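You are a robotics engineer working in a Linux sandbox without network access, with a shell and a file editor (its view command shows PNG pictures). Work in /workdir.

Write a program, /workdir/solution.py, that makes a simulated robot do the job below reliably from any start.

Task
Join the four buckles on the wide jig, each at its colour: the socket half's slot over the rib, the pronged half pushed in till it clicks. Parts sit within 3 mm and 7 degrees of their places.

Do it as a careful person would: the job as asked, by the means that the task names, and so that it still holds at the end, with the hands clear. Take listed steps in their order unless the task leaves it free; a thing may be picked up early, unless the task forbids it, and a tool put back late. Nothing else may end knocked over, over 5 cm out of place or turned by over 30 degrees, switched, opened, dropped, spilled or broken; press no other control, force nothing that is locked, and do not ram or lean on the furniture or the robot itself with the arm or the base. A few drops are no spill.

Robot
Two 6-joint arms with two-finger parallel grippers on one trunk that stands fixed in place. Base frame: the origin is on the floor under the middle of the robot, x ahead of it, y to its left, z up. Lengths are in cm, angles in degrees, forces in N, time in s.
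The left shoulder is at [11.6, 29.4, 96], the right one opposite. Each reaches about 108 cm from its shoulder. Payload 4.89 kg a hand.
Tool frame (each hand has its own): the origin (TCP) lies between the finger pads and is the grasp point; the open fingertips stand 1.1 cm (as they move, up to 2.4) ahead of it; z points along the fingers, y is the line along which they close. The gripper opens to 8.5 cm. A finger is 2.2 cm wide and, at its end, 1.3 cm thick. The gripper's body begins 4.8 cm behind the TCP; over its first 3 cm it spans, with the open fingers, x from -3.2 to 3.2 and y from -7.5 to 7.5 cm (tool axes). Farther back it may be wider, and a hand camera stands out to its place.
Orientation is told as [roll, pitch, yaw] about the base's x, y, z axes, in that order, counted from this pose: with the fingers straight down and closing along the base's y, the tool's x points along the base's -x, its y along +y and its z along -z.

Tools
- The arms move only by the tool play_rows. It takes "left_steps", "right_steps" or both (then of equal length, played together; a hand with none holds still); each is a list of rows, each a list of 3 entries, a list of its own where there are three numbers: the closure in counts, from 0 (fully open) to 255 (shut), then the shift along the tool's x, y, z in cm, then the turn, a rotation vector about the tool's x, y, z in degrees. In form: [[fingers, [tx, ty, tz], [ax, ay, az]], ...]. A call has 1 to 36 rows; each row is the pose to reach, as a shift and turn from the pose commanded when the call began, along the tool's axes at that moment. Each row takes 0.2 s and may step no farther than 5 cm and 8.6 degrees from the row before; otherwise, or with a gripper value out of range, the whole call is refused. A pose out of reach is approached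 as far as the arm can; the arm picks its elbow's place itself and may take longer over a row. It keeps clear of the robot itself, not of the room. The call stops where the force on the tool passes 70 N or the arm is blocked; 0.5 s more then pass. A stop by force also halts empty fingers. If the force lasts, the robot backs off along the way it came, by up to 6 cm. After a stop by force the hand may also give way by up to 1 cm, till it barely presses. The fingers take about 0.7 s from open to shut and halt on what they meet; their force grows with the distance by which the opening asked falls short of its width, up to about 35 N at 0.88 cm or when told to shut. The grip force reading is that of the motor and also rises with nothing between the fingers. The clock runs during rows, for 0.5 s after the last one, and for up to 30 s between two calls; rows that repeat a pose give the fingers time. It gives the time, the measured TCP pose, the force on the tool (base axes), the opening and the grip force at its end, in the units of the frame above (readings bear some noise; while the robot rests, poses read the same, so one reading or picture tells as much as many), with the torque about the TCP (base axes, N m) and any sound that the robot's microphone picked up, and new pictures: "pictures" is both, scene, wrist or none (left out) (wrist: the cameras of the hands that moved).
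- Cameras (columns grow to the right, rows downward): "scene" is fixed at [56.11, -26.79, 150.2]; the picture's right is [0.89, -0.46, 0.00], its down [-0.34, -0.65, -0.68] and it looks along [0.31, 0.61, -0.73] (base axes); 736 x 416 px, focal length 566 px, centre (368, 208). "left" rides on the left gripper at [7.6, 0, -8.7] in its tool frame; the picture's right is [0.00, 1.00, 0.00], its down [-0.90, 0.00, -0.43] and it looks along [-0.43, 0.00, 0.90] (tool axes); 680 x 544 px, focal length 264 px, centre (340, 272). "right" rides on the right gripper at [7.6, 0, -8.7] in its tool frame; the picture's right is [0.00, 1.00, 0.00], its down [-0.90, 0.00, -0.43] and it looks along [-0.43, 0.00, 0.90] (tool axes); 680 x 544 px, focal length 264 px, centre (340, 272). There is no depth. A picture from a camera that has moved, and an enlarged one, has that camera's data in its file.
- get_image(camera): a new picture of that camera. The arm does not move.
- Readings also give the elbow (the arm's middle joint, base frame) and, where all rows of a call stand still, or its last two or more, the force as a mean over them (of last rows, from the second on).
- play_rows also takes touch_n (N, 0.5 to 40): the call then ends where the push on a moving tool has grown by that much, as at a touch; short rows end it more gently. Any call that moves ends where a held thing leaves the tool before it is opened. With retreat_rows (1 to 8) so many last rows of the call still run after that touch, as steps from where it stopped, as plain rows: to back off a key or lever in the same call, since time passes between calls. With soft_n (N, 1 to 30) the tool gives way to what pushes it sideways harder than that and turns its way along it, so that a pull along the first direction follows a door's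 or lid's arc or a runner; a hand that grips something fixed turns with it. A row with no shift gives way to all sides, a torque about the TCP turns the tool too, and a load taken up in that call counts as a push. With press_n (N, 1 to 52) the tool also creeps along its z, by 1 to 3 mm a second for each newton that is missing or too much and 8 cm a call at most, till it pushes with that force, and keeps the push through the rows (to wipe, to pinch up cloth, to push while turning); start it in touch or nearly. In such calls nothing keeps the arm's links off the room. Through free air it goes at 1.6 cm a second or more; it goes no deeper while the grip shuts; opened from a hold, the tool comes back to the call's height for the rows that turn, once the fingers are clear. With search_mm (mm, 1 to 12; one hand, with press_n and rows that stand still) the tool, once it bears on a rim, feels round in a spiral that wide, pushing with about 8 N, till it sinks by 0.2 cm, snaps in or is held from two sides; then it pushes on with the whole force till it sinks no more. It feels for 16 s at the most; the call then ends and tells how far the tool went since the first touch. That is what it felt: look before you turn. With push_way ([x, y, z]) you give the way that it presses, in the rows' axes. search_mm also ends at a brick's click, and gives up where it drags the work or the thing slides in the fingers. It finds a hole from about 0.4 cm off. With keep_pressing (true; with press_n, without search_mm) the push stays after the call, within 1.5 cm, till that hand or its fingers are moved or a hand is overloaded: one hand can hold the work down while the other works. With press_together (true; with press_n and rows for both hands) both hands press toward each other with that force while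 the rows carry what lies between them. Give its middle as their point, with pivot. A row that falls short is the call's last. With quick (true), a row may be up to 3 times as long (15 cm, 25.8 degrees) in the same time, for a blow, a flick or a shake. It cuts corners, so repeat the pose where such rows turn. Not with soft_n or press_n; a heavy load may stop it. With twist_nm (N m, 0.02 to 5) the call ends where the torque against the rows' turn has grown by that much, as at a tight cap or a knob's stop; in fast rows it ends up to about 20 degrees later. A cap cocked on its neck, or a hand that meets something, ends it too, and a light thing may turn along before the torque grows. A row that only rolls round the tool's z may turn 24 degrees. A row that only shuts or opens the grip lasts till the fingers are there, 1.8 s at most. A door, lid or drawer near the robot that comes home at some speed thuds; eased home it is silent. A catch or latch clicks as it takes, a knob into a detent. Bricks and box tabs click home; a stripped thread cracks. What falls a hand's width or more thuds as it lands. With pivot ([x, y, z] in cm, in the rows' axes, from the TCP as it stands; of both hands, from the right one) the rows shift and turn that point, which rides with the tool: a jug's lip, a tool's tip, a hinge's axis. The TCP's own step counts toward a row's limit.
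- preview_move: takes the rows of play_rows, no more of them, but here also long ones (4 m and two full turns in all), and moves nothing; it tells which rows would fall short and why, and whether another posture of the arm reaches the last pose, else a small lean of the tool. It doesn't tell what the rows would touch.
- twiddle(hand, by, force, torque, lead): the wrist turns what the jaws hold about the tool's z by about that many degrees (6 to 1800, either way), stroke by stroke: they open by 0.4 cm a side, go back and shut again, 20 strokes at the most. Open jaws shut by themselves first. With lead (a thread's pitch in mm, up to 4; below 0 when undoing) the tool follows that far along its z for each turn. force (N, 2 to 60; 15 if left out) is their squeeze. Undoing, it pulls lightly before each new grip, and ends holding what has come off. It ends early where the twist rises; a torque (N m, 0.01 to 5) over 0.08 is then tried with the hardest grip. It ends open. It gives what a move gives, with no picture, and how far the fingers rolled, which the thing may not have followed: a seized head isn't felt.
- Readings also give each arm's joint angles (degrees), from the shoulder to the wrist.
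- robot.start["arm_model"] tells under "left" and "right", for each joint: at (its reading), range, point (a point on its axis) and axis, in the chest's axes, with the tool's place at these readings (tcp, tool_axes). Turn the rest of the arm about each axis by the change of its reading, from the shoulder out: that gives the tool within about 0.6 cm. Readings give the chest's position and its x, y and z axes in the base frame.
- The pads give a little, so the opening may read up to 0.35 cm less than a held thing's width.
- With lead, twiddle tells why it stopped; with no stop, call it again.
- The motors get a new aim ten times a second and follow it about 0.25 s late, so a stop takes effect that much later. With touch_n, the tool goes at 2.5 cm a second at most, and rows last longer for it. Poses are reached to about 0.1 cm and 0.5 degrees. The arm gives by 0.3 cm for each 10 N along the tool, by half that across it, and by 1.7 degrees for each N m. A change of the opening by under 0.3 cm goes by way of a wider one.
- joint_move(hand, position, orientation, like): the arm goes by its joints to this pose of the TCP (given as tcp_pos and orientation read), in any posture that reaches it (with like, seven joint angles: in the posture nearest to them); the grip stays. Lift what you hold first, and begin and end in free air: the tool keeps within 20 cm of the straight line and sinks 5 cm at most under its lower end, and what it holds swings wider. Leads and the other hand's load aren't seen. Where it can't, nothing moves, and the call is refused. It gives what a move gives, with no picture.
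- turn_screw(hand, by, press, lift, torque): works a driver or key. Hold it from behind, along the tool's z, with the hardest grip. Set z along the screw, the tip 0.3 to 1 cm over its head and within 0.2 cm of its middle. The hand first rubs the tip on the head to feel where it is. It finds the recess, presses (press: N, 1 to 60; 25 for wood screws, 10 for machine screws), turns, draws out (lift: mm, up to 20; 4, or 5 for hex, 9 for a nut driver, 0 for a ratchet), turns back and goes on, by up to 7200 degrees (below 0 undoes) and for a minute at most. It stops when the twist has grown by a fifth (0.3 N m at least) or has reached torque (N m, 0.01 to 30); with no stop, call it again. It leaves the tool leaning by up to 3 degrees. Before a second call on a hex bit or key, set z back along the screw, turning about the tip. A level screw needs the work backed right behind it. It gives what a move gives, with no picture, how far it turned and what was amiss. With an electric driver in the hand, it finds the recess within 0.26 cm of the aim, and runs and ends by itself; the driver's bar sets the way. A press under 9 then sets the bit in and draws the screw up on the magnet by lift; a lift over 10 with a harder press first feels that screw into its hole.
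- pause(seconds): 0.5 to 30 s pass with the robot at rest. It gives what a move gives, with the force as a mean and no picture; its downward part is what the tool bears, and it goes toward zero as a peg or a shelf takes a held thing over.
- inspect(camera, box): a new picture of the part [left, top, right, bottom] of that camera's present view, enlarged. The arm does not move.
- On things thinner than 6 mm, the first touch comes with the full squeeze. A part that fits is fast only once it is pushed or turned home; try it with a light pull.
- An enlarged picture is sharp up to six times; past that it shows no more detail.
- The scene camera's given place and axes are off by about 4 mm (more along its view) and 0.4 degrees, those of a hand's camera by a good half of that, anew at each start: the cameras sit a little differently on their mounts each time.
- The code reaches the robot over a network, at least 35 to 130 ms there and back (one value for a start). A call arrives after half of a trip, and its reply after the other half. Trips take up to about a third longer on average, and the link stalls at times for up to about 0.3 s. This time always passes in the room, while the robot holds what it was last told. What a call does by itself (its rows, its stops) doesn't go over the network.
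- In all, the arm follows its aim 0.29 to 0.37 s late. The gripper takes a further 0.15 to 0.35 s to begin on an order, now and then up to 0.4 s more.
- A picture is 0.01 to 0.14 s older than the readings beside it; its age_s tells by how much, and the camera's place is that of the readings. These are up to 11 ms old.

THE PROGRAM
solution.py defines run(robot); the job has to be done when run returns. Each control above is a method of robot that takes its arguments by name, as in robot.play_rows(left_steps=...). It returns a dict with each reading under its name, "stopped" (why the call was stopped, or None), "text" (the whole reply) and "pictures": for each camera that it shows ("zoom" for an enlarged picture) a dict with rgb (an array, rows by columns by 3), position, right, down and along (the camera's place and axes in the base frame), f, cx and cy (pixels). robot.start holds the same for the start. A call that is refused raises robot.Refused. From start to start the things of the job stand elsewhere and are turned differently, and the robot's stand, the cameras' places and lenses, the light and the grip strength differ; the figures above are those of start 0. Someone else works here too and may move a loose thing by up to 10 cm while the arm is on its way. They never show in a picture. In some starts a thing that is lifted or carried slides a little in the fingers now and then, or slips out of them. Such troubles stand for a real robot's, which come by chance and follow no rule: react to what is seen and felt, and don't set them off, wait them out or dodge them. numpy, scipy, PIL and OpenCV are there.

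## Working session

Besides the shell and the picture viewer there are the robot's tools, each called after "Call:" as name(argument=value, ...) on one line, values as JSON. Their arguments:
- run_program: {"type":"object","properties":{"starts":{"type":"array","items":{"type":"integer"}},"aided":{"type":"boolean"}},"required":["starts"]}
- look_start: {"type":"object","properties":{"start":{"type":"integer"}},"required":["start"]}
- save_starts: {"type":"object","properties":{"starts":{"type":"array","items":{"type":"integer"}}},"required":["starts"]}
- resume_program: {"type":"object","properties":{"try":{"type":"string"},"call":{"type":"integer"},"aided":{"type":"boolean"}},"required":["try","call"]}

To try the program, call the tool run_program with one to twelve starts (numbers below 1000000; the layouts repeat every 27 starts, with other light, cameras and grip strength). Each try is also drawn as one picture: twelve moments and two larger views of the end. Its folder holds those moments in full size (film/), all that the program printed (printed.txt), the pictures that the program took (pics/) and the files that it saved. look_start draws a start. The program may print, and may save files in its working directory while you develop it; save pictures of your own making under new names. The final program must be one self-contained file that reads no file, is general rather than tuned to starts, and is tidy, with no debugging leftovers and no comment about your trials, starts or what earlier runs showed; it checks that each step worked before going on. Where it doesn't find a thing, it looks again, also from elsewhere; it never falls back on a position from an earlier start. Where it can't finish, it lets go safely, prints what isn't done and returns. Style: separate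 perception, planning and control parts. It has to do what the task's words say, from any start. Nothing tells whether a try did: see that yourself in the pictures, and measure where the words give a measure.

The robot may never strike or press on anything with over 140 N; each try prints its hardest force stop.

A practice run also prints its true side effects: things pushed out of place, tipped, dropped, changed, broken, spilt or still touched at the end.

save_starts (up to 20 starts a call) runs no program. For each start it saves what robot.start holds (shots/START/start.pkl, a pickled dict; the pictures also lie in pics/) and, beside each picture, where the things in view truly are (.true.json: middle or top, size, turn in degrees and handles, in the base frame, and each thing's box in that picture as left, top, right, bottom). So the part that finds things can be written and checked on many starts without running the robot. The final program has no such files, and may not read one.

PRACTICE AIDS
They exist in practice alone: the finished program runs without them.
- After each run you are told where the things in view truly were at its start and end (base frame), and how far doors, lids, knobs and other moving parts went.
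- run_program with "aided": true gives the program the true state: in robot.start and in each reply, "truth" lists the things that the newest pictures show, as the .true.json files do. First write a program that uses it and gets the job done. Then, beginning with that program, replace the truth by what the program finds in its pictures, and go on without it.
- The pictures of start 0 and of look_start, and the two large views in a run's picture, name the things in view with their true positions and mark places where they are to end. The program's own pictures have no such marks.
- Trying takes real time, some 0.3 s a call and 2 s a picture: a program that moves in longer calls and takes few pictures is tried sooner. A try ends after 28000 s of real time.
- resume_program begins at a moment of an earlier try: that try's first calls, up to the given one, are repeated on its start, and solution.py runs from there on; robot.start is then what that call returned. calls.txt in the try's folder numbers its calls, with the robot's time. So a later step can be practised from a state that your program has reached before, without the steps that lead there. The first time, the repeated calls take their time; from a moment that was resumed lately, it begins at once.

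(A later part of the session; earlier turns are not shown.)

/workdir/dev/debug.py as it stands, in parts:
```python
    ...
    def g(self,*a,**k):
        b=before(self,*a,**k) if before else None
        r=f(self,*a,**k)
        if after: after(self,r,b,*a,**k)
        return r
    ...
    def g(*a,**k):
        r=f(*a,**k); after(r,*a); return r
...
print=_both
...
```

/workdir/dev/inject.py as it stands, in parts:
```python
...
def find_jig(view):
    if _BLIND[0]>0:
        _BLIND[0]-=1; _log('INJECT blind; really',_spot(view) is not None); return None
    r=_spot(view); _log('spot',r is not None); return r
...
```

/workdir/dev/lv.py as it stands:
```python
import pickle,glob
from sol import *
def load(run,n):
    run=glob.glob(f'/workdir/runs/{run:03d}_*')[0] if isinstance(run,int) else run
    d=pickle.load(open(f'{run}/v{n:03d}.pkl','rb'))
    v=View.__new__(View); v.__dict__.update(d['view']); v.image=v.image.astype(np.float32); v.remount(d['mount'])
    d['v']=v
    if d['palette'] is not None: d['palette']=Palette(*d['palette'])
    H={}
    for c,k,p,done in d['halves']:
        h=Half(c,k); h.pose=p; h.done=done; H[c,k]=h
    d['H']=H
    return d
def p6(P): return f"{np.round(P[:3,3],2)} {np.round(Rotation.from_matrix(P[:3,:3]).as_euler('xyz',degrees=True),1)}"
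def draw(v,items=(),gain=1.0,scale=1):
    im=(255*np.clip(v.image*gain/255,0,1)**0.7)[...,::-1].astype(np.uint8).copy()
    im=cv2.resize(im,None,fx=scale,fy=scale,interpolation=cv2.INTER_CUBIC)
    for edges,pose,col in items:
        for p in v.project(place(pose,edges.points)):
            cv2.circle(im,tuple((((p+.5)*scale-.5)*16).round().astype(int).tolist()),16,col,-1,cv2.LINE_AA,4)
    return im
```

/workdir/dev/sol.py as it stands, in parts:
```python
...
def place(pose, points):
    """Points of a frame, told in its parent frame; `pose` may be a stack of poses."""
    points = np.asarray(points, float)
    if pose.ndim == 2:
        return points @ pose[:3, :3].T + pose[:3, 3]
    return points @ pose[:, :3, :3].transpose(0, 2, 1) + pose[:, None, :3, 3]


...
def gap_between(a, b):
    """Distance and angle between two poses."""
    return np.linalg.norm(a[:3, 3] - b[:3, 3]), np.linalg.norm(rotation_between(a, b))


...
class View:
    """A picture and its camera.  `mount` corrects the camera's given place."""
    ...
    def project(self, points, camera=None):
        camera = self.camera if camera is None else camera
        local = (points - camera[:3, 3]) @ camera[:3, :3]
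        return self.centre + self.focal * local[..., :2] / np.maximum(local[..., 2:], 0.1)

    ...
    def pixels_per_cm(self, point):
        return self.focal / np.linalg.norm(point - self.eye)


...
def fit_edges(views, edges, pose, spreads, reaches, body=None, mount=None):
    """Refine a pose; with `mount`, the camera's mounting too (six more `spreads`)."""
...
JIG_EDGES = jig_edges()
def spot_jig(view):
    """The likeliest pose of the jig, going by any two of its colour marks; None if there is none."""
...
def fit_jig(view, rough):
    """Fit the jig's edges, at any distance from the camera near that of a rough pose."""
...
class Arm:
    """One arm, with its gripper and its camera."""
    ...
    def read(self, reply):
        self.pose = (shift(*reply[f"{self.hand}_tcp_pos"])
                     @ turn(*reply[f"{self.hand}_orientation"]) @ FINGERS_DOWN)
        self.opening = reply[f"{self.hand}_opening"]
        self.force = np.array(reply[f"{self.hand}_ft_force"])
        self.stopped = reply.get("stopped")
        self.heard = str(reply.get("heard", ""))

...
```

Call:
run_program(starts=[300,305,310,316,324,301,302,303,304,306,307,308])

```text
start 300: the program ran to its end; ended at 478 s after 301 calls; force stops 0; side effects: none; picture: runs/017_start300/film.png
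truly, at the start (base frame, cm): buckle socket half middle [77.5, 22.2, 74.6], turned -90.0 degrees; buckle socket half middle [78.1, 47.6, 74.6], turned -57.0 degrees; buckle socket half middle [90.7, 4.5, 74.6], turned -99.0 degrees; buckle socket half middle [79.7, 34.3, 74.6], turned -83.0 degrees; buckle prong half middle [70.6, 33.4, 74.6], turned -96.0 degrees; buckle prong half middle [77.1, 8.7, 74.6], turned -119.0 degrees; buckle prong half middle [67.0, 41.2, 74.6], turned -80.0 degrees; buckle prong half middle [66.5, 24.4, 74.6], turned -95.0 degrees; large lock plunger middle [73.4, -13.7, 76.1], turned -90.0 degrees; large lock plunger middle [73.4, -21.2, 76.1], turned -90.0 degrees; large lock shell middle [82.4, -13.7, 76.4], turned -90.0 degrees; lock parts board middle [77.8, -21.2, 75.6], turned -90.0 degrees; large lock shell middle [82.4, -21.2, 76.4], turned -90.0 degrees; large lock plunger middle [73.4, -28.7, 76.1], turned -90.0 degrees
truly, at the end (base frame, cm): buckle socket half middle [94.3, 38.3, 75.6], turned -90.0 degrees; buckle socket half middle [94.2, 31.4, 75.6], turned -90.0 degrees; buckle socket half middle [93.9, 24.2, 75.6], turned -89.0 degrees; buckle socket half middle [93.8, 16.4, 75.6], turned -90.0 degrees; buckle prong half middle [92.0, 38.3, 75.6], turned -90.0 degrees; buckle prong half middle [91.9, 31.4, 75.6], turned -90.0 degrees; buckle prong half middle [91.6, 24.1, 75.6], turned -89.0 degrees; buckle prong half middle [91.5, 16.4, 75.6], turned -90.0 degrees; leaflet middle [113.6, 31.4, 87.3], turned -91.0 degrees; large lock plunger middle [73.4, -13.7, 76.1], turned -90.0 degrees; large lock plunger middle [73.4, -21.2, 76.1], turned -90.0 degrees; large lock shell middle [82.4, -13.7, 76.4],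 turned -90.0 degrees
blue socket half: it is not between the fingers
black socket half: it is not between the fingers
black socket half: it is not between the fingers
black pronged half: it does not click in
black pronged half: it is not between the fingers
All four buckles are joined.

start 305: the program ran to its end; ended at 621 s after 313 calls; force stops 0; side effects: none; picture: runs/017_start305/film.png
truly, at the start (base frame, cm): buckle socket half middle [77.4, 18.8, 74.6], turned -49.0 degrees; buckle socket half middle [83.8, 48.6, 74.6], turned -78.0 degrees; buckle socket half middle [88.2, 5.5, 74.6], turned -94.0 degrees; buckle socket half middle [79.8, 32.2, 74.6], turned -82.0 degrees; buckle prong half middle [67.2, 30.3, 74.6], turned -84.0 degrees; buckle prong half middle [67.5, 13.3, 74.6], turned -117.0 degrees; buckle prong half middle [66.7, 39.4, 74.6], turned -53.0 degrees; buckle prong half middle [68.6, 22.0, 74.6], turned -79.0 degrees; large lock plunger middle [73.4, -13.7, 76.1], turned -90.0 degrees; large lock plunger middle [73.4, -21.2, 76.1], turned -90.0 degrees; large lock shell middle [82.4, -13.7, 76.4], turned -90.0 degrees; lock parts board middle [77.8, -21.2, 75.6], turned -90.0 degrees; large lock plunger middle [73.4, -28.7, 76.1], turned -90.0 degrees; large lock shell middle [82.4, -21.2, 76.4], turned -90.0 degrees; large lock shell middle [82.4, -28.7, 76.4], turned -90.0 degrees
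truly, at the end (base frame, cm): buckle socket half middle [94.3, 38.2, 75.6], turned -90.0 degrees; buckle socket half middle [94.2, 31.4, 75.6], turned -90.0 degrees; buckle socket half middle [94.0, 24.2, 75.6], turned -90.0 degrees; buckle socket half middle [93.8, 16.5, 75.6], turned -91.0 degrees; buckle prong half middle [92.0, 38.2, 75.6], turned -90.0 degrees; buckle prong half middle [91.9, 31.4, 75.6], turned -90.0 degrees; buckle prong half middle [91.7, 24.2, 75.6], turned -90.0 degrees; buckle prong half middle [91.5, 16.6, 75.6], turned -91.0 degrees; leaflet middle [113.8, 29.0, 87.3], turned -86.0 degrees; large lock plunger middle [73.4, -13.7, 76.1], turned -90.0 degrees; large lock plunger middle [73.4, -21.2, 76.1], turned -90.0 degrees; large lock plunger middle [73.4, -28.7, 76.1], turned -90.0 degrees; large lock shell middle [82.4, -13.7, 76.4], turned -90.0 degrees; lock parts board middle [77.8, -21.2, 75.6], turned -90.0 degrees
red socket half: the arm was stopped: stopped in row 9 (left hand): the held thing left the tool; the commande
red socket half: it is not between the fingers
blue socket half: it is not between the fingers
black socket half: it is not between the fingers
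black socket half: it is not between the fingers
black socket half: it is no longer where it was seen
black socket half: it is not between the fingers
orange pronged half: it does not click in
All four buckles are joined.

start 310: the program ran to its end; ended at 571 s after 303 calls; force stops 0; side effects: none; picture: runs/017_start310/film.png
truly, at the start (base frame, cm): buckle socket half middle [80.1, 23.2, 74.6], turned -68.0 degrees; buckle socket half middle [86.2, 45.3, 74.6], turned -84.0 degrees; buckle socket half middle [76.9, 8.6, 74.6], turned -66.0 degrees; buckle socket half middle [80.8, 30.5, 74.6], turned -96.0 degrees; buckle prong half middle [80.3, 39.1, 74.6], turned -102.0 degrees; buckle prong half middle [67.9, 9.5, 74.6], turned -105.0 degrees; buckle prong half middle [68.5, 40.2, 74.6], turned -109.0 degrees; buckle prong half middle [70.5, 21.1, 74.6], turned -95.0 degrees; large lock plunger middle [73.4, -13.7, 76.1], turned -90.0 degrees; large lock plunger middle [73.4, -21.2, 76.1], turned -90.0 degrees; large lock shell middle [82.4, -13.7, 76.4], turned -90.0 degrees; lock parts board middle [77.8, -21.2, 75.6], turned -90.0 degrees; large lock plunger middle [73.4, -28.7, 76.1], turned -90.0 degrees; large lock shell middle [82.4, -21.2, 76.4], turned -90.0 degrees; large lock shell middle [82.4, -28.7, 76.4], turned -90.0 degrees
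truly, at the end (base frame, cm): buckle socket half middle [94.3, 38.3, 75.6], turned -90.0 degrees; buckle socket half middle [94.2, 31.5, 75.6], turned -90.0 degrees; buckle socket half middle [94.0, 24.2, 75.6], turned -90.0 degrees; buckle socket half middle [93.8, 16.4, 75.6], turned -90.0 degrees; buckle prong half middle [92.0, 38.3, 75.6], turned -90.0 degrees; buckle prong half middle [91.9, 31.5, 75.6], turned -90.0 degrees; buckle prong half middle [91.7, 24.2, 75.6], turned -90.0 degrees; buckle prong half middle [91.5, 16.4, 75.6], turned -90.0 degrees; leaflet middle [109.9, 31.8, 87.3], turned -81.0 degrees; large lock plunger middle [73.4, -21.2, 76.1], turned -90.0 degrees; large lock plunger middle [73.4, -13.7, 76.1], turned -90.0 degrees; large lock plunger middle [73.4, -28.7, 76.1], turned -90.0 degrees; lock parts board middle [77.8, -21.2, 75.6], turned -90.0 degrees; large lock shell middle [82.4, -21.2, 76.4], turned -90.0 degrees; large lock shell middle [82.4, -13.7, 76.4], turned -90.0 degrees
red socket half: it is not between the fingers
red socket half: it is not between the fingers
blue socket half: it is not between the fingers
blue socket half: it is not between the fingers
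blue socket half: it is not between the fingers
black pronged half: it does not click in
All four buckles are joined.

start 316: the program ran to its end; ended at 433 s after 252 calls; force stops 0; side effects: none; picture: runs/017_start316/film.png
truly, at the start (base frame, cm): buckle socket half middle [77.4, 22.5, 74.6], turned -96.0 degrees; buckle socket half middle [80.5, 48.0, 74.6], turned -72.0 degrees; buckle socket half middle [80.9, 6.6, 74.6], turned -123.0 degrees; buckle socket half middle [77.1, 34.5, 74.6], turned -83.0 degrees; buckle prong half middle [68.6, 32.0, 74.6], turned -81.0 degrees; buckle prong half middle [80.1, 15.8, 74.6], turned -111.0 degrees; buckle prong half middle [67.9, 39.7, 74.6], turned -62.0 degrees; buckle prong half middle [67.8, 24.7, 74.6], turned -103.0 degrees; large lock plunger middle [73.4, -13.7, 76.1], turned -90.0 degrees; large lock plunger middle [73.4, -21.2, 76.1], turned -90.0 degrees; large lock shell middle [82.4, -13.7, 76.4], turned -90.0 degrees; lock parts board middle [77.8, -21.2, 75.6], turned -90.0 degrees; large lock plunger middle [73.4, -28.7, 76.1], turned -90.0 degrees; large lock shell middle [82.4, -21.2, 76.4], turned -90.0 degrees
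truly, at the end (base frame, cm): buckle socket half middle [94.3, 38.2, 75.6], turned -90.0 degrees; buckle socket half middle [94.2, 31.5, 75.6], turned -90.0 degrees; buckle socket half middle [94.0, 24.2, 75.6], turned -90.0 degrees; buckle socket half middle [93.8, 16.5, 75.6], turned -90.0 degrees; buckle prong half middle [92.0, 38.3, 75.6], turned -90.0 degrees; buckle prong half middle [91.9, 31.5, 75.6], turned -90.0 degrees; buckle prong half middle [91.7, 24.2, 75.6], turned -90.0 degrees; buckle prong half middle [91.5, 16.5, 75.6], turned -90.0 degrees; leaflet middle [114.3, 29.7, 87.3], turned -100.0 degrees; large lock shell middle [82.4, -13.7, 76.4], turned -90.0 degrees; large lock plunger middle [73.4, -13.7, 76.1], turned -90.0 degrees
red socket half: it is not between the fingers
red socket half: it is not between the fingers
red socket half: it is no longer where it was seen
black pronged half: it is not between the fingers
black pronged half: it is not between the fingers
All four buckles are joined.

start 324: the program ran to its end; ended at 543 s after 305 calls; force stops 0; side effects: none; picture: runs/017_start324/film.png
truly, at the start (base frame, cm): buckle socket half middle [80.4, 24.3, 74.6], turned -75.0 degrees; buckle socket half middle [82.1, 44.1, 74.6], turned -74.0 degrees; buckle socket half middle [86.1, 5.3, 74.6], turned -53.0 degrees; buckle socket half middle [79.9, 32.7, 74.6], turned -113.0 degrees; buckle prong half middle [70.1, 30.8, 74.6], turned -87.0 degrees; buckle prong half middle [80.1, 16.1, 74.6], turned -108.0 degrees; buckle prong half middle [74.4, 51.4, 74.6], turned -85.0 degrees; buckle prong half middle [69.6, 22.7, 74.6], turned -106.0 degrees; large lock plunger middle [73.4, -13.7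, 76.1], turned -90.0 degrees; large lock plunger middle [73.4, -21.2, 76.1], turned -90.0 degrees; large lock shell middle [82.4, -13.7, 76.4], turned -90.0 degrees; lock parts board middle [77.8, -21.2, 75.6], turned -90.0 degrees; large lock plunger middle [73.4, -28.7, 76.1], turned -90.0 degrees; large lock shell middle [82.4, -21.2, 76.4], turned -90.0 degrees; large lock shell middle [82.4, -28.7, 76.4], turned -90.0 degrees
truly, at the end (base frame, cm): buckle socket half middle [94.3, 38.2, 75.6], turned -90.0 degrees; buckle socket half middle [94.2, 31.5, 75.6], turned -90.0 degrees; buckle socket half middle [94.0, 24.2, 75.6], turned -90.0 degrees; buckle socket half middle [93.8, 16.5, 75.6], turned -90.0 degrees; buckle prong half middle [92.0, 38.2, 75.6], turned -90.0 degrees; buckle prong half middle [91.9, 31.5, 75.6], turned -90.0 degrees; buckle prong half middle [91.7, 24.2, 75.6], turned -90.0 degrees; buckle prong half middle [91.5, 16.5, 75.6], turned -90.0 degrees; leaflet middle [109.4, 29.4, 87.3], turned -93.0 degrees; large lock plunger middle [73.4, -13.7, 76.1], turned -90.0 degrees; large lock plunger middle [73.4, -21.2, 76.1], turned -90.0 degrees; large lock plunger middle [73.4, -28.7, 76.1], turned -90.0 degrees; lock parts board middle [77.8, -21.2, 75.6], turned -90.0 degrees; large lock shell middle [82.4, -13.7, 76.4], turned -90.0 degrees
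blue socket half: it is not between the fingers
blue socket half: it is not between the fingers
black socket half: it is not between the fingers
red pronged half: it is not between the fingers
red pronged half: it is no longer where it was seen
black pronged half: it is not between the fingers
All four buckles are joined.

start 301: the program ran to its end; ended at 583 s after 302 calls; force stops 0; side effects: none; picture: runs/017_start301/film.png
truly, at the start (base frame, cm): buckle socket half middle [80.2, -31.1, 74.6], turned -119.0 degrees; buckle socket half middle [91.9, -19.2, 74.6], turned -142.0 degrees; buckle socket half middle [70.1, -46.0, 74.6], turned -156.0 degrees; buckle socket half middle [83.3, -23.5, 74.6], turned -132.0 degrees; buckle prong half middle [76.7, -19.9, 74.6], turned -140.0 degrees; buckle prong half middle [61.0, -34.9, 74.6], turned -167.0 degrees; buckle prong half middle [98.1, -10.2, 74.6], turned -165.0 degrees; buckle prong half middle [71.3, -26.6, 74.6], turned -114.0 degrees; large lock shell middle [55.6, -60.9, 76.4], turned -135.0 degrees; large lock plunger middle [49.3, -54.5, 76.1], turned -135.0 degrees; large lock shell middle [50.3, -66.2, 76.4], turned -135.0 degrees; large lock spring middle [47.1, -62.9, 75.7], turned -135.0 degrees; large lock plunger middle [44.0, -59.8, 76.1], turned -135.0 degrees; lock parts board middle [47.1, -62.9, 75.6], turned -135.0 degrees; large lock shell middle [45.0, -71.5, 76.4], turned -135.0 degrees; large lock spring middle [41.8, -68.2, 75.7], turned -135.0 degrees
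truly, at the end (base frame, cm): buckle socket half middle [100.9, -32.5, 75.6], turned -135.0 degrees; buckle socket half middle [95.9, -37.3, 75.6], turned -135.0 degrees; buckle socket half middle [90.6, -42.2, 75.6], turned -135.0 degrees; buckle socket half middle [85.1, -47.5, 75.6], turned -135.0 degrees; buckle prong half middle [99.2, -30.8, 75.6], turned -135.0 degrees; buckle prong half middle [94.3, -35.6, 75.6], turned -135.0 degrees; buckle prong half middle [89.0, -40.6, 75.6], turned -135.0 degrees; buckle prong half middle [83.5, -45.9, 75.6], turned -135.0 degrees; leaflet middle [106.3, -53.6, 87.3], turned -135.0 degrees; large lock shell middle [55.6, -60.9, 76.4], turned -135.0 degrees
red socket half: it is not between the fingers
red socket half: it is not between the fingers
red socket half: it is not between the fingers
blue socket half: it is not between the fingers
blue socket half: it is not between the fingers
All four buckles are joined.

start 302: the program ran to its end; ended at 512 s after 277 calls; force stops 0; side effects: none; picture: runs/017_start302/film.png
truly, at the start (base frame, cm): buckle socket half middle [74.7, -31.7, 74.6], turned -109.0 degrees; buckle socket half middle [93.0, -14.4, 74.6], turned -132.0 degrees; buckle socket half middle [68.4, -43.7, 74.6], turned -164.0 degrees; buckle socket half middle [85.2, -23.1, 74.6], turned -123.0 degrees; buckle prong half middle [76.5, -17.2, 74.6], turned -150.0 degrees; buckle prong half middle [62.0, -38.5, 74.6], turned -127.0 degrees; buckle prong half middle [81.7, -12.0, 74.6], turned -119.0 degrees; buckle prong half middle [71.7, -22.9, 74.6], turned -135.0 degrees; large lock plunger middle [49.3, -54.5, 76.1], turned -135.0 degrees; large lock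 spring middle [52.4, -57.6, 75.7], turned -135.0 degrees; large lock shell middle [55.6, -60.9, 76.4], turned -135.0 degrees; large lock plunger middle [44.0, -59.8, 76.1], turned -135.0 degrees; large lock spring middle [47.1, -62.9, 75.7], turned -135.0 degrees; large lock shell middle [50.3, -66.2, 76.4], turned -135.0 degrees; lock parts board middle [47.1, -62.9, 75.6], turned -135.0 degrees; large lock plunger middle [38.7, -65.1, 76.1], turned -135.0 degrees
truly, at the end (base frame, cm): buckle socket half middle [100.9, -32.5, 75.6], turned -135.0 degrees; buckle socket half middle [96.0, -37.2, 75.6], turned -135.0 degrees; buckle socket half middle [90.7, -42.2, 75.6], turned -135.0 degrees; buckle socket half middle [85.1, -47.5, 75.6], turned -135.0 degrees; buckle prong half middle [99.2, -30.8, 75.6], turned -135.0 degrees; buckle prong half middle [94.3, -35.6, 75.6], turned -135.0 degrees; buckle prong half middle [89.1, -40.5, 75.6], turned -135.0 degrees; buckle prong half middle [83.5, -45.9, 75.6], turned -135.0 degrees; leaflet middle [107.4, -51.9, 87.3], turned -134.0 degrees; large lock shell middle [55.6, -60.9, 76.4], turned -135.0 degrees
red socket half: it is not between the fingers
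black socket half: it is not between the fingers
black socket half: it is not between the fingers
blue pronged half: it is not between the fingers
All four buckles are joined.

start 303: the program ran to its end; ended at 729 s after 368 calls; force stops 0; side effects: none; picture: runs/017_start303/film.png
truly, at the start (base frame, cm): buckle socket half middle [76.2, -28.5, 74.6], turned -158.0 degrees; buckle socket half middle [92.2, -19.9, 74.6], turned -114.0 degrees; buckle socket half middle [74.2, -50.6, 74.6], turned -120.0 degrees; buckle socket half middle [86.1, -24.2, 74.6], turned -123.0 degrees; buckle prong half middle [77.7, -18.2, 74.6], turned -107.0 degrees; buckle prong half middle [64.4, -43.2, 74.6], turned -128.0 degrees; buckle prong half middle [93.7, -10.2, 74.6], turned -150.0 degrees; buckle prong half middle [68.7, -24.2, 74.6], turned -134.0 degrees; large lock plunger middle [49.3, -54.5, 76.1], turned -135.0 degrees; large lock plunger middle [44.0, -59.8, 76.1], turned -135.0 degrees; large lock shell middle [55.6, -60.9, 76.4], turned -135.0 degrees; lock parts board middle [47.1, -62.9, 75.6], turned -135.0 degrees; large lock shell middle [50.3, -66.2, 76.4], turned -135.0 degrees; large lock plunger middle [38.7, -65.1, 76.1], turned -135.0 degrees; large lock spring middle [41.8, -68.2, 75.7], turned -135.0 degrees; large lock shell middle [45.0, -71.5, 76.4], turned -135.0 degrees
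truly, at the end (base frame, cm): buckle socket half middle [100.9, -32.5, 75.6], turned -135.0 degrees; buckle socket half middle [95.9, -37.2, 75.6], turned -135.0 degrees; buckle socket half middle [90.6, -42.2, 75.6], turned -135.0 degrees; buckle socket half middle [85.1, -47.6, 75.6], turned -135.0 degrees; buckle prong half middle [99.2, -30.8, 75.6], turned -135.0 degrees; buckle prong half middle [94.3, -35.6, 75.6], turned -135.0 degrees; buckle prong half middle [89.0, -40.6, 75.6], turned -135.0 degrees; buckle prong half middle [83.4, -45.9, 75.6], turned -135.0 degrees; leaflet middle [108.1, -54.4, 87.3], turned -134.0 degrees; large lock shell middle [55.6, -60.9, 76.4], turned -135.0 degrees
red socket half: it is not between the fingers
red socket half: it is not between the fingers
red socket half: it is not between the fingers
red socket half: it is not between the fingers
red socket half: it is not between the fingers
orange socket half: it is not between the fingers
black pronged half: the arm was stopped: stopped in row 6 (right hand): the held thing left the tool; the comm
black pronged half: it is no longer where it was seen
black pronged half: it does not click in
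All four buckles are joined.

start 304: the program ran to its end; ended at 606 s after 331 calls; force stops 0; side effects: none; picture: runs/017_start304/film.png
truly, at the start (base frame, cm): buckle socket half middle [81.6, -33.3, 74.6], turned -142.0 degrees; buckle socket half middle [102.3, -17.0, 74.6], turned -108.0 degrees; buckle socket half middle [71.2, -43.1, 74.6], turned -171.0 degrees; buckle socket half middle [83.5, -25.1, 74.6], turned -131.0 degrees; buckle prong half middle [82.5, -14.6, 74.6], turned -146.0 degrees; buckle prong half middle [60.9, -41.3, 74.6], turned -131.0 degrees; buckle prong half middle [88.0, -10.1, 74.6], turned -115.0 degrees; buckle prong half middle [71.6, -22.2, 74.6], turned -144.0 degrees; large lock plunger middle [49.3, -54.5, 76.1], turned -135.0 degrees; large lock plunger middle [44.0, -59.8, 76.1], turned -135.0 degrees; large lock shell middle [55.6, -60.9, 76.4], turned -135.0 degrees; large lock spring middle [47.1, -62.9, 75.7], turned -135.0 degrees; lock parts board middle [47.1, -62.9, 75.6], turned -135.0 degrees; large lock shell middle [50.3, -66.2, 76.4], turned -135.0 degrees; large lock plunger middle [38.7, -65.1, 76.1], turned -135.0 degrees; large lock spring middle [41.8, -68.2, 75.7], turned -135.0 degrees
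truly, at the end (base frame, cm): buckle socket half middle [100.9, -32.5, 75.6], turned -136.0 degrees; buckle socket half middle [96.0, -37.2, 75.6], turned -135.0 degrees; buckle socket half middle [90.7, -42.1, 75.6], turned -135.0 degrees; buckle socket half middle [85.0, -47.6, 75.6], turned -135.0 degrees; buckle prong half middle [99.3, -30.8, 75.6], turned -136.0 degrees; buckle prong half middle [94.4, -35.5, 75.6], turned -135.0 degrees; buckle prong half middle [89.1, -40.5, 75.6], turned -135.0 degrees; buckle prong half middle [83.4, -46.0, 75.6], turned -135.0 degrees; leaflet middle [107.8, -50.1, 87.3], turned -128.0 degrees; large lock shell middle [55.6, -60.9, 76.4], turned -135.0 degrees
red socket half: it is not between the fingers
blue socket half: it is not between the fingers
blue socket half: it is not between the fingers
blue socket half: it is not between the fingers
blue socket half: it is not between the fingers
orange pronged half: it does not click in
All four buckles are joined.

start 306: the program ran to its end; ended at 690 s after 340 calls; force stops 0; side effects: none; picture: runs/017_start306/film.png
truly, at the start (base frame, cm): buckle socket half middle [79.8, -26.7, 74.6], turned -146.0 degrees; buckle socket half middle [100.5, -11.2, 74.6], turned -118.0 degrees; buckle socket half middle [75.0, -42.6, 74.6], turned -130.0 degrees; buckle socket half middle [85.6, -21.7, 74.6], turned -139.0 degrees; buckle prong half middle [92.3, -16.6, 74.6], turned -139.0 degrees; buckle prong half middle [63.4, -30.6, 74.6], turned -132.0 degrees; buckle prong half middle [89.6, -7.4, 74.6], turned -134.0 degrees; buckle prong half middle [73.0, -22.2, 74.6], turned -142.0 degrees; large lock plunger middle [52.8, -51.0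, 76.1], turned -135.0 degrees; large lock spring middle [55.9, -54.1, 75.7], turned -135.0 degrees; large lock shell middle [59.2, -57.3, 76.4], turned -135.0 degrees; large lock plunger middle [47.5, -56.3, 76.1], turned -135.0 degrees; large lock spring middle [50.6, -59.4, 75.7], turned -135.0 degrees; large lock shell middle [53.9, -62.7, 76.4], turned -135.0 degrees; lock parts board middle [50.6, -59.4, 75.6], turned -135.0 degrees; large lock plunger middle [42.2, -61.6, 76.1], turned -135.0 degrees
truly, at the end (base frame, cm): buckle socket half middle [104.4, -28.9, 75.6], turned -135.0 degrees; buckle socket half middle [99.5, -33.7, 75.6], turned -135.0 degrees; buckle socket half middle [94.3, -38.6, 75.6], turned -135.0 degrees; buckle socket half middle [88.6, -44.1, 75.6], turned -135.0 degrees; buckle prong half middle [102.8, -27.3, 75.6], turned -135.0 degrees; buckle prong half middle [97.9, -32.0, 75.6], turned -135.0 degrees; buckle prong half middle [92.6, -37.0, 75.6], turned -135.0 degrees; buckle prong half middle [86.9, -42.4, 75.6], turned -135.0 degrees; leaflet middle [115.5, -44.9, 87.3], turned -137.0 degrees
blue socket half: it is not between the fingers
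blue socket half: it is not between the fingers
blue socket half: it is no longer where it was seen
blue socket half: it is not between the fingers
blue socket half: it is not between the fingers
blue socket half: it is not between the fingers
blue socket half: it is not between the fingers
red pronged half: it does not click in
All four buckles are joined.

start 307: the program ran to its end; ended at 743 s after 382 calls; force stops 0; side effects: none; picture: runs/017_start307/film.png
truly, at the start (base frame, cm): buckle socket half middle [85.5, -28.9, 74.6], turned -107.0 degrees; buckle socket half middle [95.9, -10.5, 74.6], turned -134.0 degrees; buckle socket half middle [73.7, -34.4, 74.6], turned -157.0 degrees; buckle socket half middle [89.5, -20.8, 74.6], turned -111.0 degrees; buckle prong half middle [84.1, -13.7, 74.6], turned -129.0 degrees; buckle prong half middle [63.5, -36.0, 74.6], turned -137.0 degrees; buckle prong half middle [87.7, -7.1, 74.6], turned -146.0 degrees; buckle prong half middle [74.3, -21.4, 74.6], turned -152.0 degrees; large lock plunger middle [52.8, -51.0, 76.1], turned -135.0 degrees; large lock spring middle [55.9, -54.1, 75.7], turned -135.0 degrees; large lock plunger middle [47.5, -56.3, 76.1], turned -135.0 degrees; large lock shell middle [59.2, -57.3, 76.4], turned -135.0 degrees; large lock spring middle [50.6, -59.4, 75.7], turned -135.0 degrees; lock parts board middle [50.6, -59.4, 75.6], turned -135.0 degrees; large lock shell middle [53.9, -62.7, 76.4], turned -135.0 degrees; large lock plunger middle [42.2, -61.6, 76.1], turned -135.0 degrees
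truly, at the end (base frame, cm): buckle socket half middle [104.4, -28.9, 75.6], turned -135.0 degrees; buckle socket half middle [99.4, -33.7, 75.6], turned -135.0 degrees; buckle socket half middle [94.3, -38.6, 75.6], turned -136.0 degrees; buckle socket half middle [88.5, -44.1, 75.6], turned -135.0 degrees; buckle prong half middle [102.7, -27.3, 75.6], turned -135.0 degrees; buckle prong half middle [97.8, -32.1, 75.6], turned -135.0 degrees; buckle prong half middle [92.7, -36.9, 75.6], turned -136.0 degrees; buckle prong half middle [86.9, -42.5, 75.6], turned -135.0 degrees; leaflet middle [109.2, -51.6, 87.3], turned -126.0 degrees
blue socket half: it is not between the fingers
blue socket half: it is not between the fingers
blue socket half: it is not between the fingers
blue socket half: it is not between the fingers
blue socket half: it is not between the fingers
blue socket half: it is not between the fingers
blue socket half: it is not between the fingers
black pronged half: the arm was stopped: stopped in row 9 (right hand): the held thing left the tool; the comm
black pronged half: it does not click in
All four buckles are joined.

start 308: the program ran to its end; ended at 538 s after 278 calls; force stops 0; side effects: none; picture: runs/017_start308/film.png
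truly, at the start (base frame, cm): buckle socket half middle [77.3, -36.0, 74.6], turned -143.0 degrees; buckle socket half middle [100.3, -16.7, 74.6], turned -139.0 degrees; buckle socket half middle [73.9, -48.8, 74.6], turned -168.0 degrees; buckle socket half middle [86.7, -24.2, 74.6], turned -130.0 degrees; buckle prong half middle [76.4, -19.7, 74.6], turned -163.0 degrees; buckle prong half middle [65.0, -41.7, 74.6], turned -168.0 degrees; buckle prong half middle [88.3, -8.8, 74.6], turned -166.0 degrees; buckle prong half middle [71.6, -26.0, 74.6], turned -145.0 degrees; large lock plunger middle [49.3, -54.5, 76.1], turned -135.0 degrees; large lock shell middle [55.6, -60.9, 76.4], turned -135.0 degrees; large lock plunger middle [44.0, -59.8, 76.1], turned -135.0 degrees; large lock spring middle [47.1, -62.9, 75.7], turned -135.0 degrees; large lock shell middle [50.3, -66.2, 76.4], turned -135.0 degrees; lock parts board middle [47.1, -62.9, 75.6], turned -135.0 degrees; large lock plunger middle [38.7, -65.1, 76.1], turned -135.0 degrees; large lock spring middle [41.8, -68.2, 75.7], turned -135.0 degrees
truly, at the end (base frame, cm): buckle socket half middle [100.8, -32.5, 75.6], turned -135.0 degrees; buckle socket half middle [95.9, -37.2, 75.6], turned -135.0 degrees; buckle socket half middle [90.7, -42.1, 75.6], turned -136.0 degrees; buckle socket half middle [85.1, -47.5, 75.6], turned -135.0 degrees; buckle prong half middle [99.2, -30.9, 75.6], turned -135.0 degrees; buckle prong half middle [94.3, -35.6, 75.6], turned -135.0 degrees; buckle prong half middle [89.1, -40.5, 75.6], turned -136.0 degrees; buckle prong half middle [83.5, -45.9, 75.6], turned -135.0 degrees; leaflet middle [106.0, -56.2, 87.3], turned -134.0 degrees; large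 lock shell middle [55.6, -60.9, 76.4], turned -135.0 degrees
blue socket half: it is not between the fingers
blue socket half: it is not between the fingers
blue socket half: it is not between the fingers
blue socket half: it is not between the fingers
blue socket half: it is not between the fingers
All four buckles are joined.
```

```bash
cd /workdir && for f in runs/017_*/log.txt; do echo $f $(sed -n '1,/^JIG/p' $f | grep -v "^JIG" | sed -e 's/INJECT blind; really/B/' -e 's/fit_jig v[0-9]* \[.*\] \[.*\]/fit/' | tr '\n' ';' | cut -c1-260); done; grep -h "^real" runs/017_*/log.txt; grep -c "slide False" runs/017_*/log.txt | grep -v ":0"; grep -h "stop=" runs/017_*/log.txt | sed 's/t=[0-9.]*//; s/F=.*//; s/row [0-9]*//' | cut -c1-100| sort | uniq -c
```

```text
runs/017_start300/log.txt fit 1.0 1.0;B True;fit 0.96 0.75;B True;B False;fit 1.0 1.0;B True;fit 0.45 1.0;spot False;fit 0.98 1.0;spot True;fit 1.0 1.0;spot True;calib 1.0 0.86 5;
runs/017_start301/log.txt fit 1.0 1.0;B True;B False;fit 0.99 0.89;B True;fit 1.0 1.0;B True;spot False;spot False;fit 0.89 1.0;spot True;fit 0.92 1.0;spot True;calib 0.99 0.86 5;
runs/017_start302/log.txt fit 0.69 1.0;spot True;fit 1.0 0.76;spot True;calib 0.98 0.82 5;
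runs/017_start303/log.txt fit 0.63 1.0;B True;B False;fit 0.96 1.0;B True;fit 0.64 1.0;B True;spot False;spot False;fit 0.98 1.0;spot True;fit 0.99 1.0;spot True;calib 1.0 0.88 5;
runs/017_start304/log.txt fit 0.89 1.0;B True;B False;fit 0.87 0.9;B True;fit 0.88 1.0;B True;spot False;spot False;fit 0.98 1.0;spot True;fit 1.0 1.0;spot True;calib 1.0 0.87 5;
runs/017_start305/log.txt fit 1.0 1.0;B True;fit 0.95 1.0;spot True;fit 1.0 1.0;spot True;calib 1.0 0.86 5;
runs/017_start306/log.txt fit 0.99 1.0;B True;B False;fit 0.92 0.97;B True;fit 0.98 1.0;B True;fit 0.51 0.97;spot False;spot False;fit 0.98 1.0;spot True;fit 1.0 0.97;spot True;calib 1.0 0.91 4;
runs/017_start307/log.txt fit 0.94 1.0;spot True;fit 1.0 0.99;spot True;calib 0.99 0.91 4;
runs/017_start308/log.txt fit 1.0 1.0;B True;B False;fit 0.94 0.91;B True;fit 1.0 1.0;spot True;fit 1.0 0.95;spot True;calib 1.0 0.87 5;
runs/017_start310/log.txt fit 0.99 1.0;spot True;fit 0.99 1.0;spot True;calib 0.99 0.87 5;
runs/017_start316/log.txt fit 1.0 1.0;B True;fit 0.85 0.97;B True;B False;fit 1.0 1.0;B True;fit 0.44 1.0;spot False;fit 0.85 1.0;spot True;fit 0.98 1.0;spot True;calib 1.0 0.87 5;
runs/017_start324/log.txt fit 0.84 1.0;B True;fit 0.97 0.72;B True;B False;fit 0.91 1.0;B True;fit 0.43 1.0;spot False;fit 0.93 1.0;spot True;fit 0.96 1.0;spot True;calib 0.98 0.85 5;
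real 816 cpu 85 robot 475.9 pictures 68
real 1032 cpu 138 robot 580.2 pictures 60
real 840 cpu 98 robot 509.8 pictures 59
real 1133 cpu 177 robot 726.9 pictures 90
real 946 cpu 105 robot 603.4 pictures 66
real 1077 cpu 172 robot 619.0 pictures 77
real 1084 cpu 178 robot 687.2 pictures 75
real 1081 cpu 129 robot 739.9 pictures 80
real 856 cpu 90 robot 535.4 pictures 57
real 1008 cpu 147 robot 568.8 pictures 63
real 736 cpu 78 robot 430.6 pictures 60
real 912 cpu 110 robot 540.3 pictures 75
     48       stop=None heard=snap 
     70       stop=TOUCH heard= 
      1       stop=stopped in  (left hand): the held thing left the tool; the commanded pose is now the meas
      3       stop=stopped in  (right hand): the held thing left the tool; the commanded pose is now the mea
```

View /workdir/runs/017_start305/film.png

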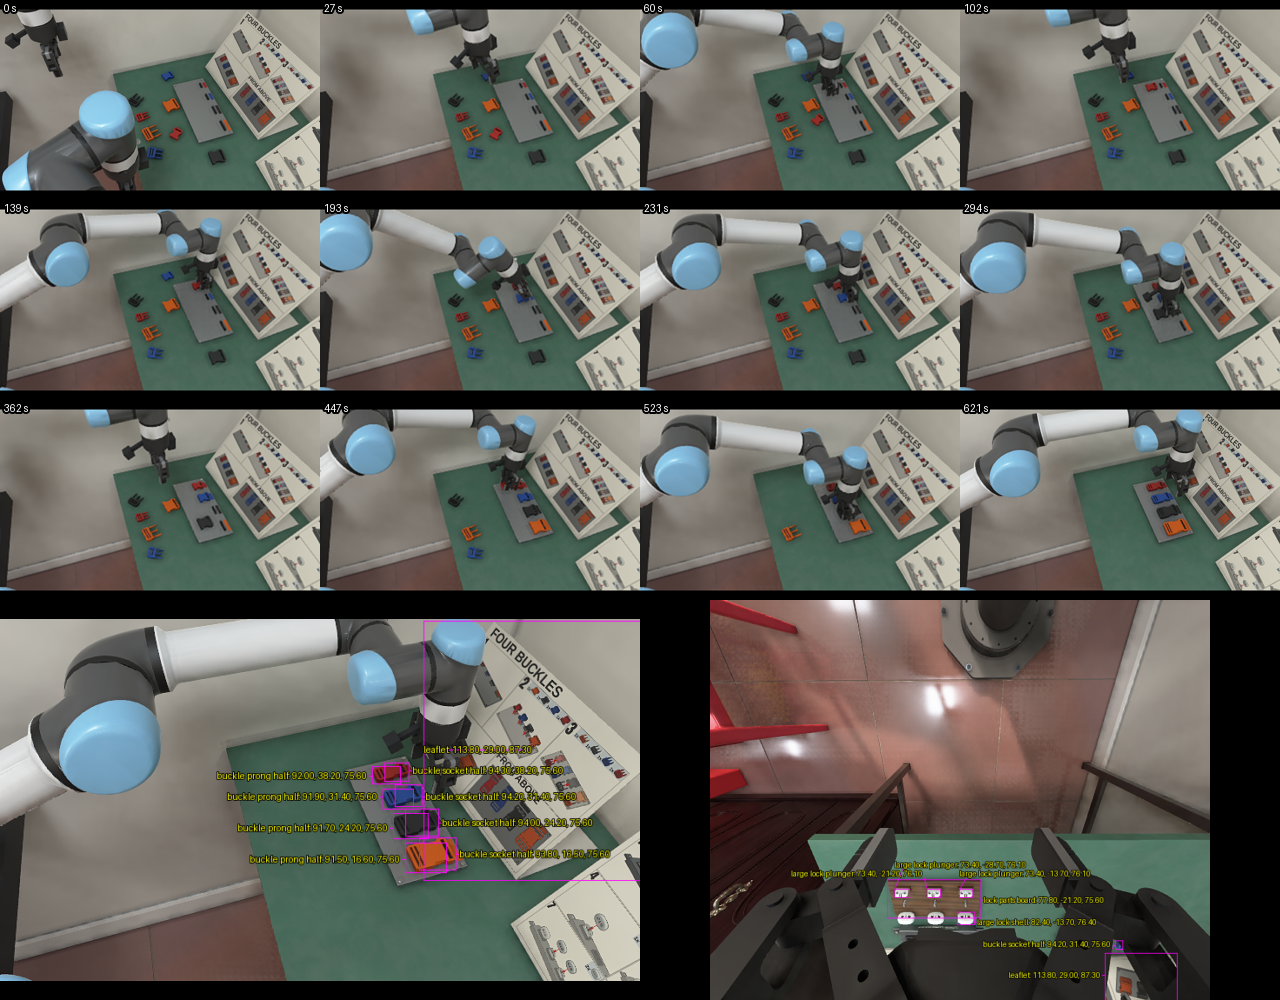

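```bash
cd /workdir && python3 - <<'P'
import glob,re,numpy as np
for f in sorted(glob.glob('runs/017_*/log.txt')):
    L=open(f).read().split('\n')
    J=next(l for l in L if l.startswith('JIG')); a=re.findall(r'\[[^\]]*\]',J); jp=np.array(eval(a[0])); jy=eval(a[1])[2]
    out=[]
    for l in L:
        if l.startswith('fit_jig'):
            a=re.findall(r'\[[^\]]*\]',l); s=[float(x) for x in l.split()[-2:]]
            out.append(f"{s[0]*s[1]:.2f}:{np.linalg.norm(np.array(eval(a[0]))-jp):.1f}/{eval(a[1])[2]-jy:.0f}")
    print(f[-11:-8],out)
P
```

```text
300 ['1.00:1.3/-0', '0.72:0.7/0', '1.00:1.3/-0', '0.45:41.8/173', '0.98:0.7/0', '1.00:0.5/0']
301 ['1.00:1.2/0', '0.88:0.3/0', '1.00:1.1/0', '0.89:0.4/0', '0.92:0.3/-0']
302 ['0.69:11.3/0', '0.76:0.5/0']
303 ['0.63:1.0/-0', '0.96:0.7/-0', '0.64:1.0/-0', '0.98:0.8/0', '0.99:0.5/0']
304 ['0.89:1.4/-0', '0.78:0.4/0', '0.88:1.3/-0', '0.98:0.2/0', '1.00:0.3/0']
305 ['1.00:0.2/0', '0.95:0.7/0', '1.00:0.6/-0']
306 ['0.99:1.0/-0', '0.89:0.3/0', '0.98:1.0/-0', '0.49:51.2/95', '0.98:0.4/0', '0.97:0.2/0']
307 ['0.94:0.6/0', '0.99:0.2/-0']
308 ['1.00:1.4/-0', '0.86:0.7/0', '1.00:1.4/-0', '0.95:0.5/0']
310 ['0.99:0.7/-0', '0.99:0.2/0']
316 ['1.00:0.7/-0', '0.82:0.7/-0', '1.00:0.7/-0', '0.44:23.7/-171', '0.85:0.6/-0', '0.98:0.5/-0']
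324 ['0.84:1.1/0', '0.70:0.5/0', '0.91:1.0/0', '0.43:18.3/179', '0.93:0.4/0', '0.96:0.4/0']
```

```bash
cd /workdir && head -5 runs/017_start302/log.txt; ls runs/017_start302/pics | head -5; ls runs/017_start302 | head -20
```

```text
fit_jig v0 [101.04, -38.09, 65.39] [0.0, 0.0, -45.0] 0.69 1.0
spot True
fit_jig v1 [94.24, -40.67, 73.57] [0.0, 0.0, -45.1] 1.0 0.76
spot True
calib 0.98 0.82 5
000_left.json
000_left.png
000_right.json
000_right.png
000_scene.json
calls.txt
film
film.png
log.txt
pics
printed.txt
solution.py
v001.pkl
v002.pkl
v003.pkl
v004.pkl
v005.pkl
v006.pkl
v007.pkl
v008.pkl
v009.pkl
v010.pkl
v011.pkl
v012.pkl
v013.pkl
```

Call:
save_starts(starts=[302,303])

```text
shots/302: start.pkl, pics/000_scene.true.json, pics/000_right.true.json, pics/000_left.true.json
shots/303: start.pkl, pics/000_scene.true.json, pics/000_right.true.json, pics/000_left.true.json
```

```bash
cd /workdir/dev && cat > t18.py <<'P'
from lv import *
import sys
L=pickle.load(open('layouts.pkl','rb'))
ims=[]
for s in map(int,sys.argv[1:]):
    st=pickle.load(open(f'../shots/{s}/start.pkl','rb')); v=View(st['pictures']['scene']); jig=L[s%27]['jig']
    r=spot_jig(v); f=fit_jig(v,r); g=fit_edges([v],JIG_EDGES,jig,(2,2,2,0,0,5),(0.9,0.6,0.4,0.3,0.2,0.15))
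    print(s,'true',p6(jig),'rough',p6(r),'fit',p6(f.pose),f.support,f.seen,'from true',p6(g.pose),g.support,v.pixels_per_cm(jig[:3,3]))
    im=draw(v,[(JIG_EDGES,r,(255,0,255)),(JIG_EDGES,f.pose,(0,255,255))],scale=4)
    c=(v.project(place(jig,(-4,0,1)))*4).astype(int)
    ims.append(cv2.getRectSubPix(im,(800,700),tuple(map(float,c))))
cv2.imwrite('m1.png',np.hstack(ims))
P
python3 t18.py 302 303
```

```text
302 true [ 94.05 -41.12  74.  ] [  0.   0. -45.] rough [ 92.31 -40.23  75.19] [  0.    0.  -44.5] fit [101.04 -38.09  65.39] [  0.   0. -45.] 0.6917293233082706 1.0 from true [ 94.08 -41.08  74.25] [  0.    0.  -45.6] 0.41353383458646614 3.0313604523120796
303 true [ 94.05 -41.12  74.  ] [  0.   0. -45.] rough [ 90.4  -41.92  77.53] [  0.    0.  -45.4] fit [ 93.8  -41.98  73.54] [  0.    0.  -45.4] 0.631578947368421 1.0 from true [ 93.76 -41.97  73.59] [  0.    0.  -45.4] 0.631578947368421 3.076486490414624
```

View /workdir/dev/m1.png

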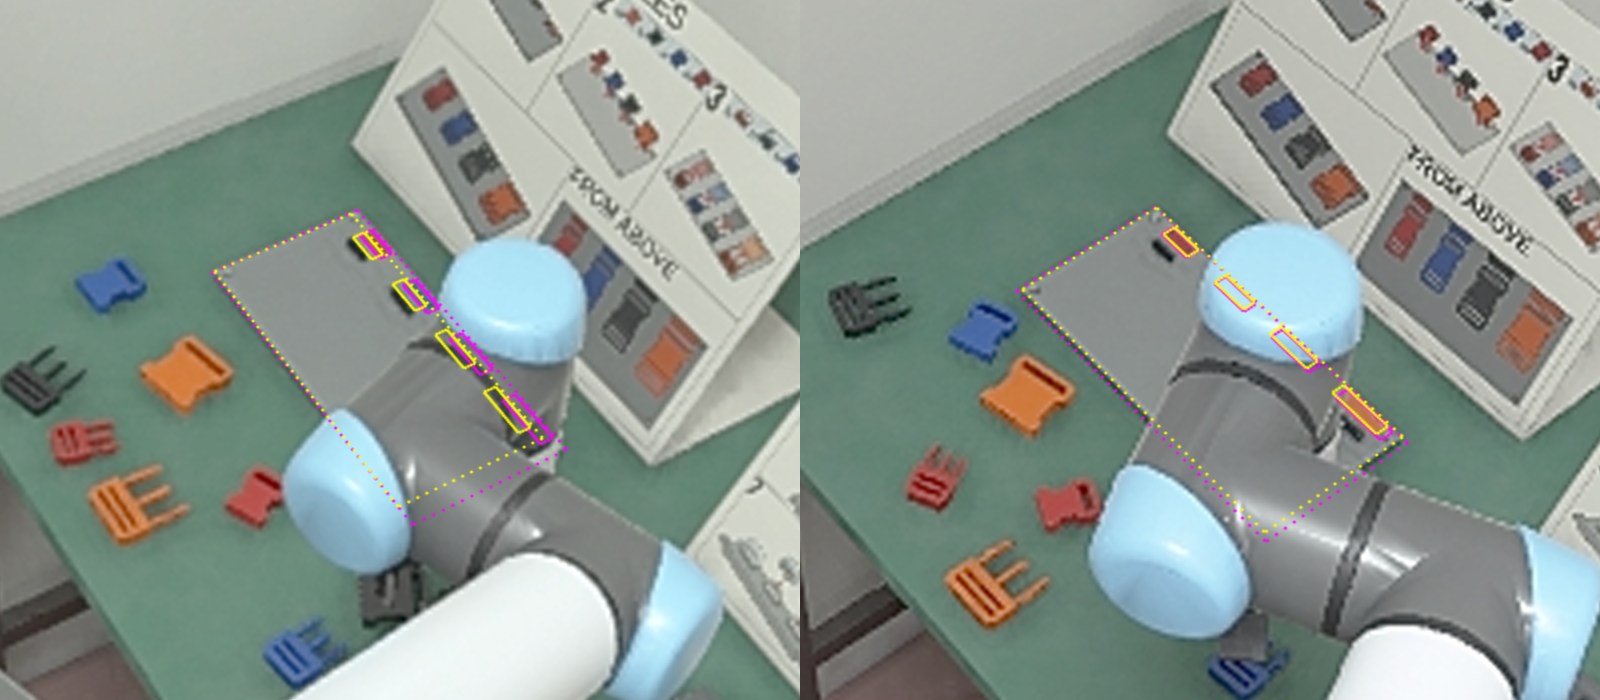

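```bash
cd /workdir/dev && cat > t19.py <<'P'
import os
os.environ['OMP_NUM_THREADS']='1'; os.environ['OPENBLAS_NUM_THREADS']='1'
from lv import *
import json
from PIL import Image
from multiprocessing import Pool
L=pickle.load(open('layouts.pkl','rb'))
class R: pass
def one(kind,name,v,jig):
    r=spot_jig(v)
    if r is None: return (kind,name,0,0,99,0)
    f=fit_jig(v,r); d,a=gap_between(f.pose,jig)
    return (kind,name,round(float(f.support),2),round(float(f.seen),2),round(float(d),1),round(float(a),1))
def job(s):
    if isinstance(s,int):
        r=R(); r.start=pickle.load(open(f'../shots/{s}/start.pkl','rb')); jig=L[s%27]['jig']
        return [one('scene',s,View(r.start['pictures']['scene']),jig)]+[one('hand',s,Arm(r,h).first_view,jig) for h in('left','right')]
    out=[]; st=int(s.split('start')[1])
    for n in range(1,8):
        if os.path.exists(f'{s}/v{n:03d}.pkl'):
            d=load(s,n)
            if d['who'] in('views','overlook_jig'): out.append(one(d['who'],st,d['v'],L[st%27]['jig']))
    return out
if __name__=='__main__':
    S=sorted(int(x) for x in os.listdir('../shots'))+sorted(glob.glob('/workdir/runs/01[01347]_*'))
    A=sum(Pool(2).map(job,S),[]); pickle.dump(A,open('t19.pkl','wb'))
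    for kind in('scene','hand','views','overlook_jig'):
        K=[a for a in A if a[0]==kind]; T=[a for a in K if a[4]<3]; F=[a for a in K if 3<=a[4]<99]
        print(kind,len(K),'true',len(T),'lowest',[a[1:5] for a in sorted(T,key=lambda a:a[2])[:10]],'least seen',[a[1:5] for a in sorted(T,key=lambda a:a[3])[:5]])
        print('    false',[a[1:5] for a in sorted(F,key=lambda a:-a[2])[:8]])
    S={a[1] for a in A if a[0]=='scene'}
    print('no start picture passes',[s for s in S if not any(a[1]==s and a[0] in('scene','hand') and a[2]>0.8 and a[3]>0.6 for a in A)])
P
time python3 t19.py
```

```text
scene 69 true 66 lowest [(9, 0.63, 1.0, 0.5), (303, 0.63, 1.0, 1.0), (211, 0.75, 1.0, 2.3), (204, 0.76, 1.0, 0.3), (218, 0.78, 1.0, 0.3), (219, 0.8, 1.0, 0.5), (232, 0.81, 1.0, 0.2), (234, 0.83, 1.0, 1.5), (20, 0.84, 1.0, 0.8), (237, 0.85, 1.0, 1.1)] least seen [(0, 0.93, 1.0, 1.5), (1, 1.0, 1.0, 0.8), (2, 0.94, 1.0, 0.4), (3, 0.92, 1.0, 0.6), (4, 0.95, 1.0, 1.2)]
    false [(302, 0.69, 1.0, 11.5), (22, 0.45, 1.0, 40.5)]
hand 138 true 50 lowest [(213, 0.8, 1.0, 0.6), (211, 0.83, 0.77, 0.6), (214, 0.83, 0.97, 0.8), (13, 0.84, 0.8, 0.5), (237, 0.86, 1.0, 0.3), (228, 0.88, 1.0, 0.6), (205, 0.89, 0.98, 0.2), (215, 0.89, 0.68, 0.6), (225, 0.89, 0.88, 0.7), (212, 0.9, 1.0, 1.0)] least seen [(12, 0.98, 0.67, 0.6), (25, 0.99, 0.67, 0.5), (215, 0.89, 0.68, 0.6), (202, 0.98, 0.77, 0.3), (204, 0.91, 0.77, 0.7)]
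    false [(222, 0.41, 1.0, 37.3), (216, 0.38, 0.74, 25.7), (230, 0.38, 1.0, 34.2), (224, 0.32, 0.97, 13.8), (236, 0.28, 0.94, 13.1), (15, 0.27, 1.0, 38.5), (204, 0.25, 1.0, 23.5), (236, 0.24, 0.92, 16.7)]
views 32 true 13 lowest [(316, 0.85, 1.0, 0.5), (301, 0.89, 1.0, 0.4), (324, 0.93, 1.0, 0.4), (32, 0.94, 1.0, 0.7), (36, 0.95, 1.0, 1.2), (29, 0.96, 1.0, 0.4), (38, 0.97, 1.0, 0.6), (33, 0.98, 1.0, 0.5), (34, 0.98, 1.0, 0.7), (300, 0.98, 1.0, 0.6)] least seen [(29, 0.96, 1.0, 0.4), (32, 0.94, 1.0, 0.7), (33, 0.98, 1.0, 0.5), (34, 0.98, 1.0, 0.7), (36, 0.95, 1.0, 1.2)]
    false [(306, 0.51, 0.97, 51.1), (36, 0.46, 1.0, 44.6), (40, 0.46, 0.95, 34.6), (300, 0.45, 1.0, 41.7), (316, 0.44, 1.0, 23.7), (324, 0.43, 1.0, 18.2), (27, 0.35, 1.0, 19.2), (38, 0.26, 1.0, 30.1)]
overlook_jig 51 true 51 lowest [(40, 0.89, 0.95, 0.2), (2, 0.92, 1.0, 0.2), (301, 0.92, 1.0, 0.3), (6, 0.93, 0.96, 0.5), (13, 0.94, 1.0, 0.4), (35, 0.94, 0.99, 0.4), (31, 0.96, 1.0, 0.4), (324, 0.96, 1.0, 0.4), (32, 0.97, 1.0, 0.5), (34, 0.97, 1.0, 0.5)] least seen [(302, 1.0, 0.76, 0.7), (20, 1.0, 0.88, 0.3), (11, 1.0, 0.95, 0.4), (28, 1.0, 0.95, 0.7), (40, 0.89, 0.95, 0.2)]
    false []
no start picture passes [9, 302, 219]
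real	0m39.712s
user	0m58.680s
sys	0m13.134s
```

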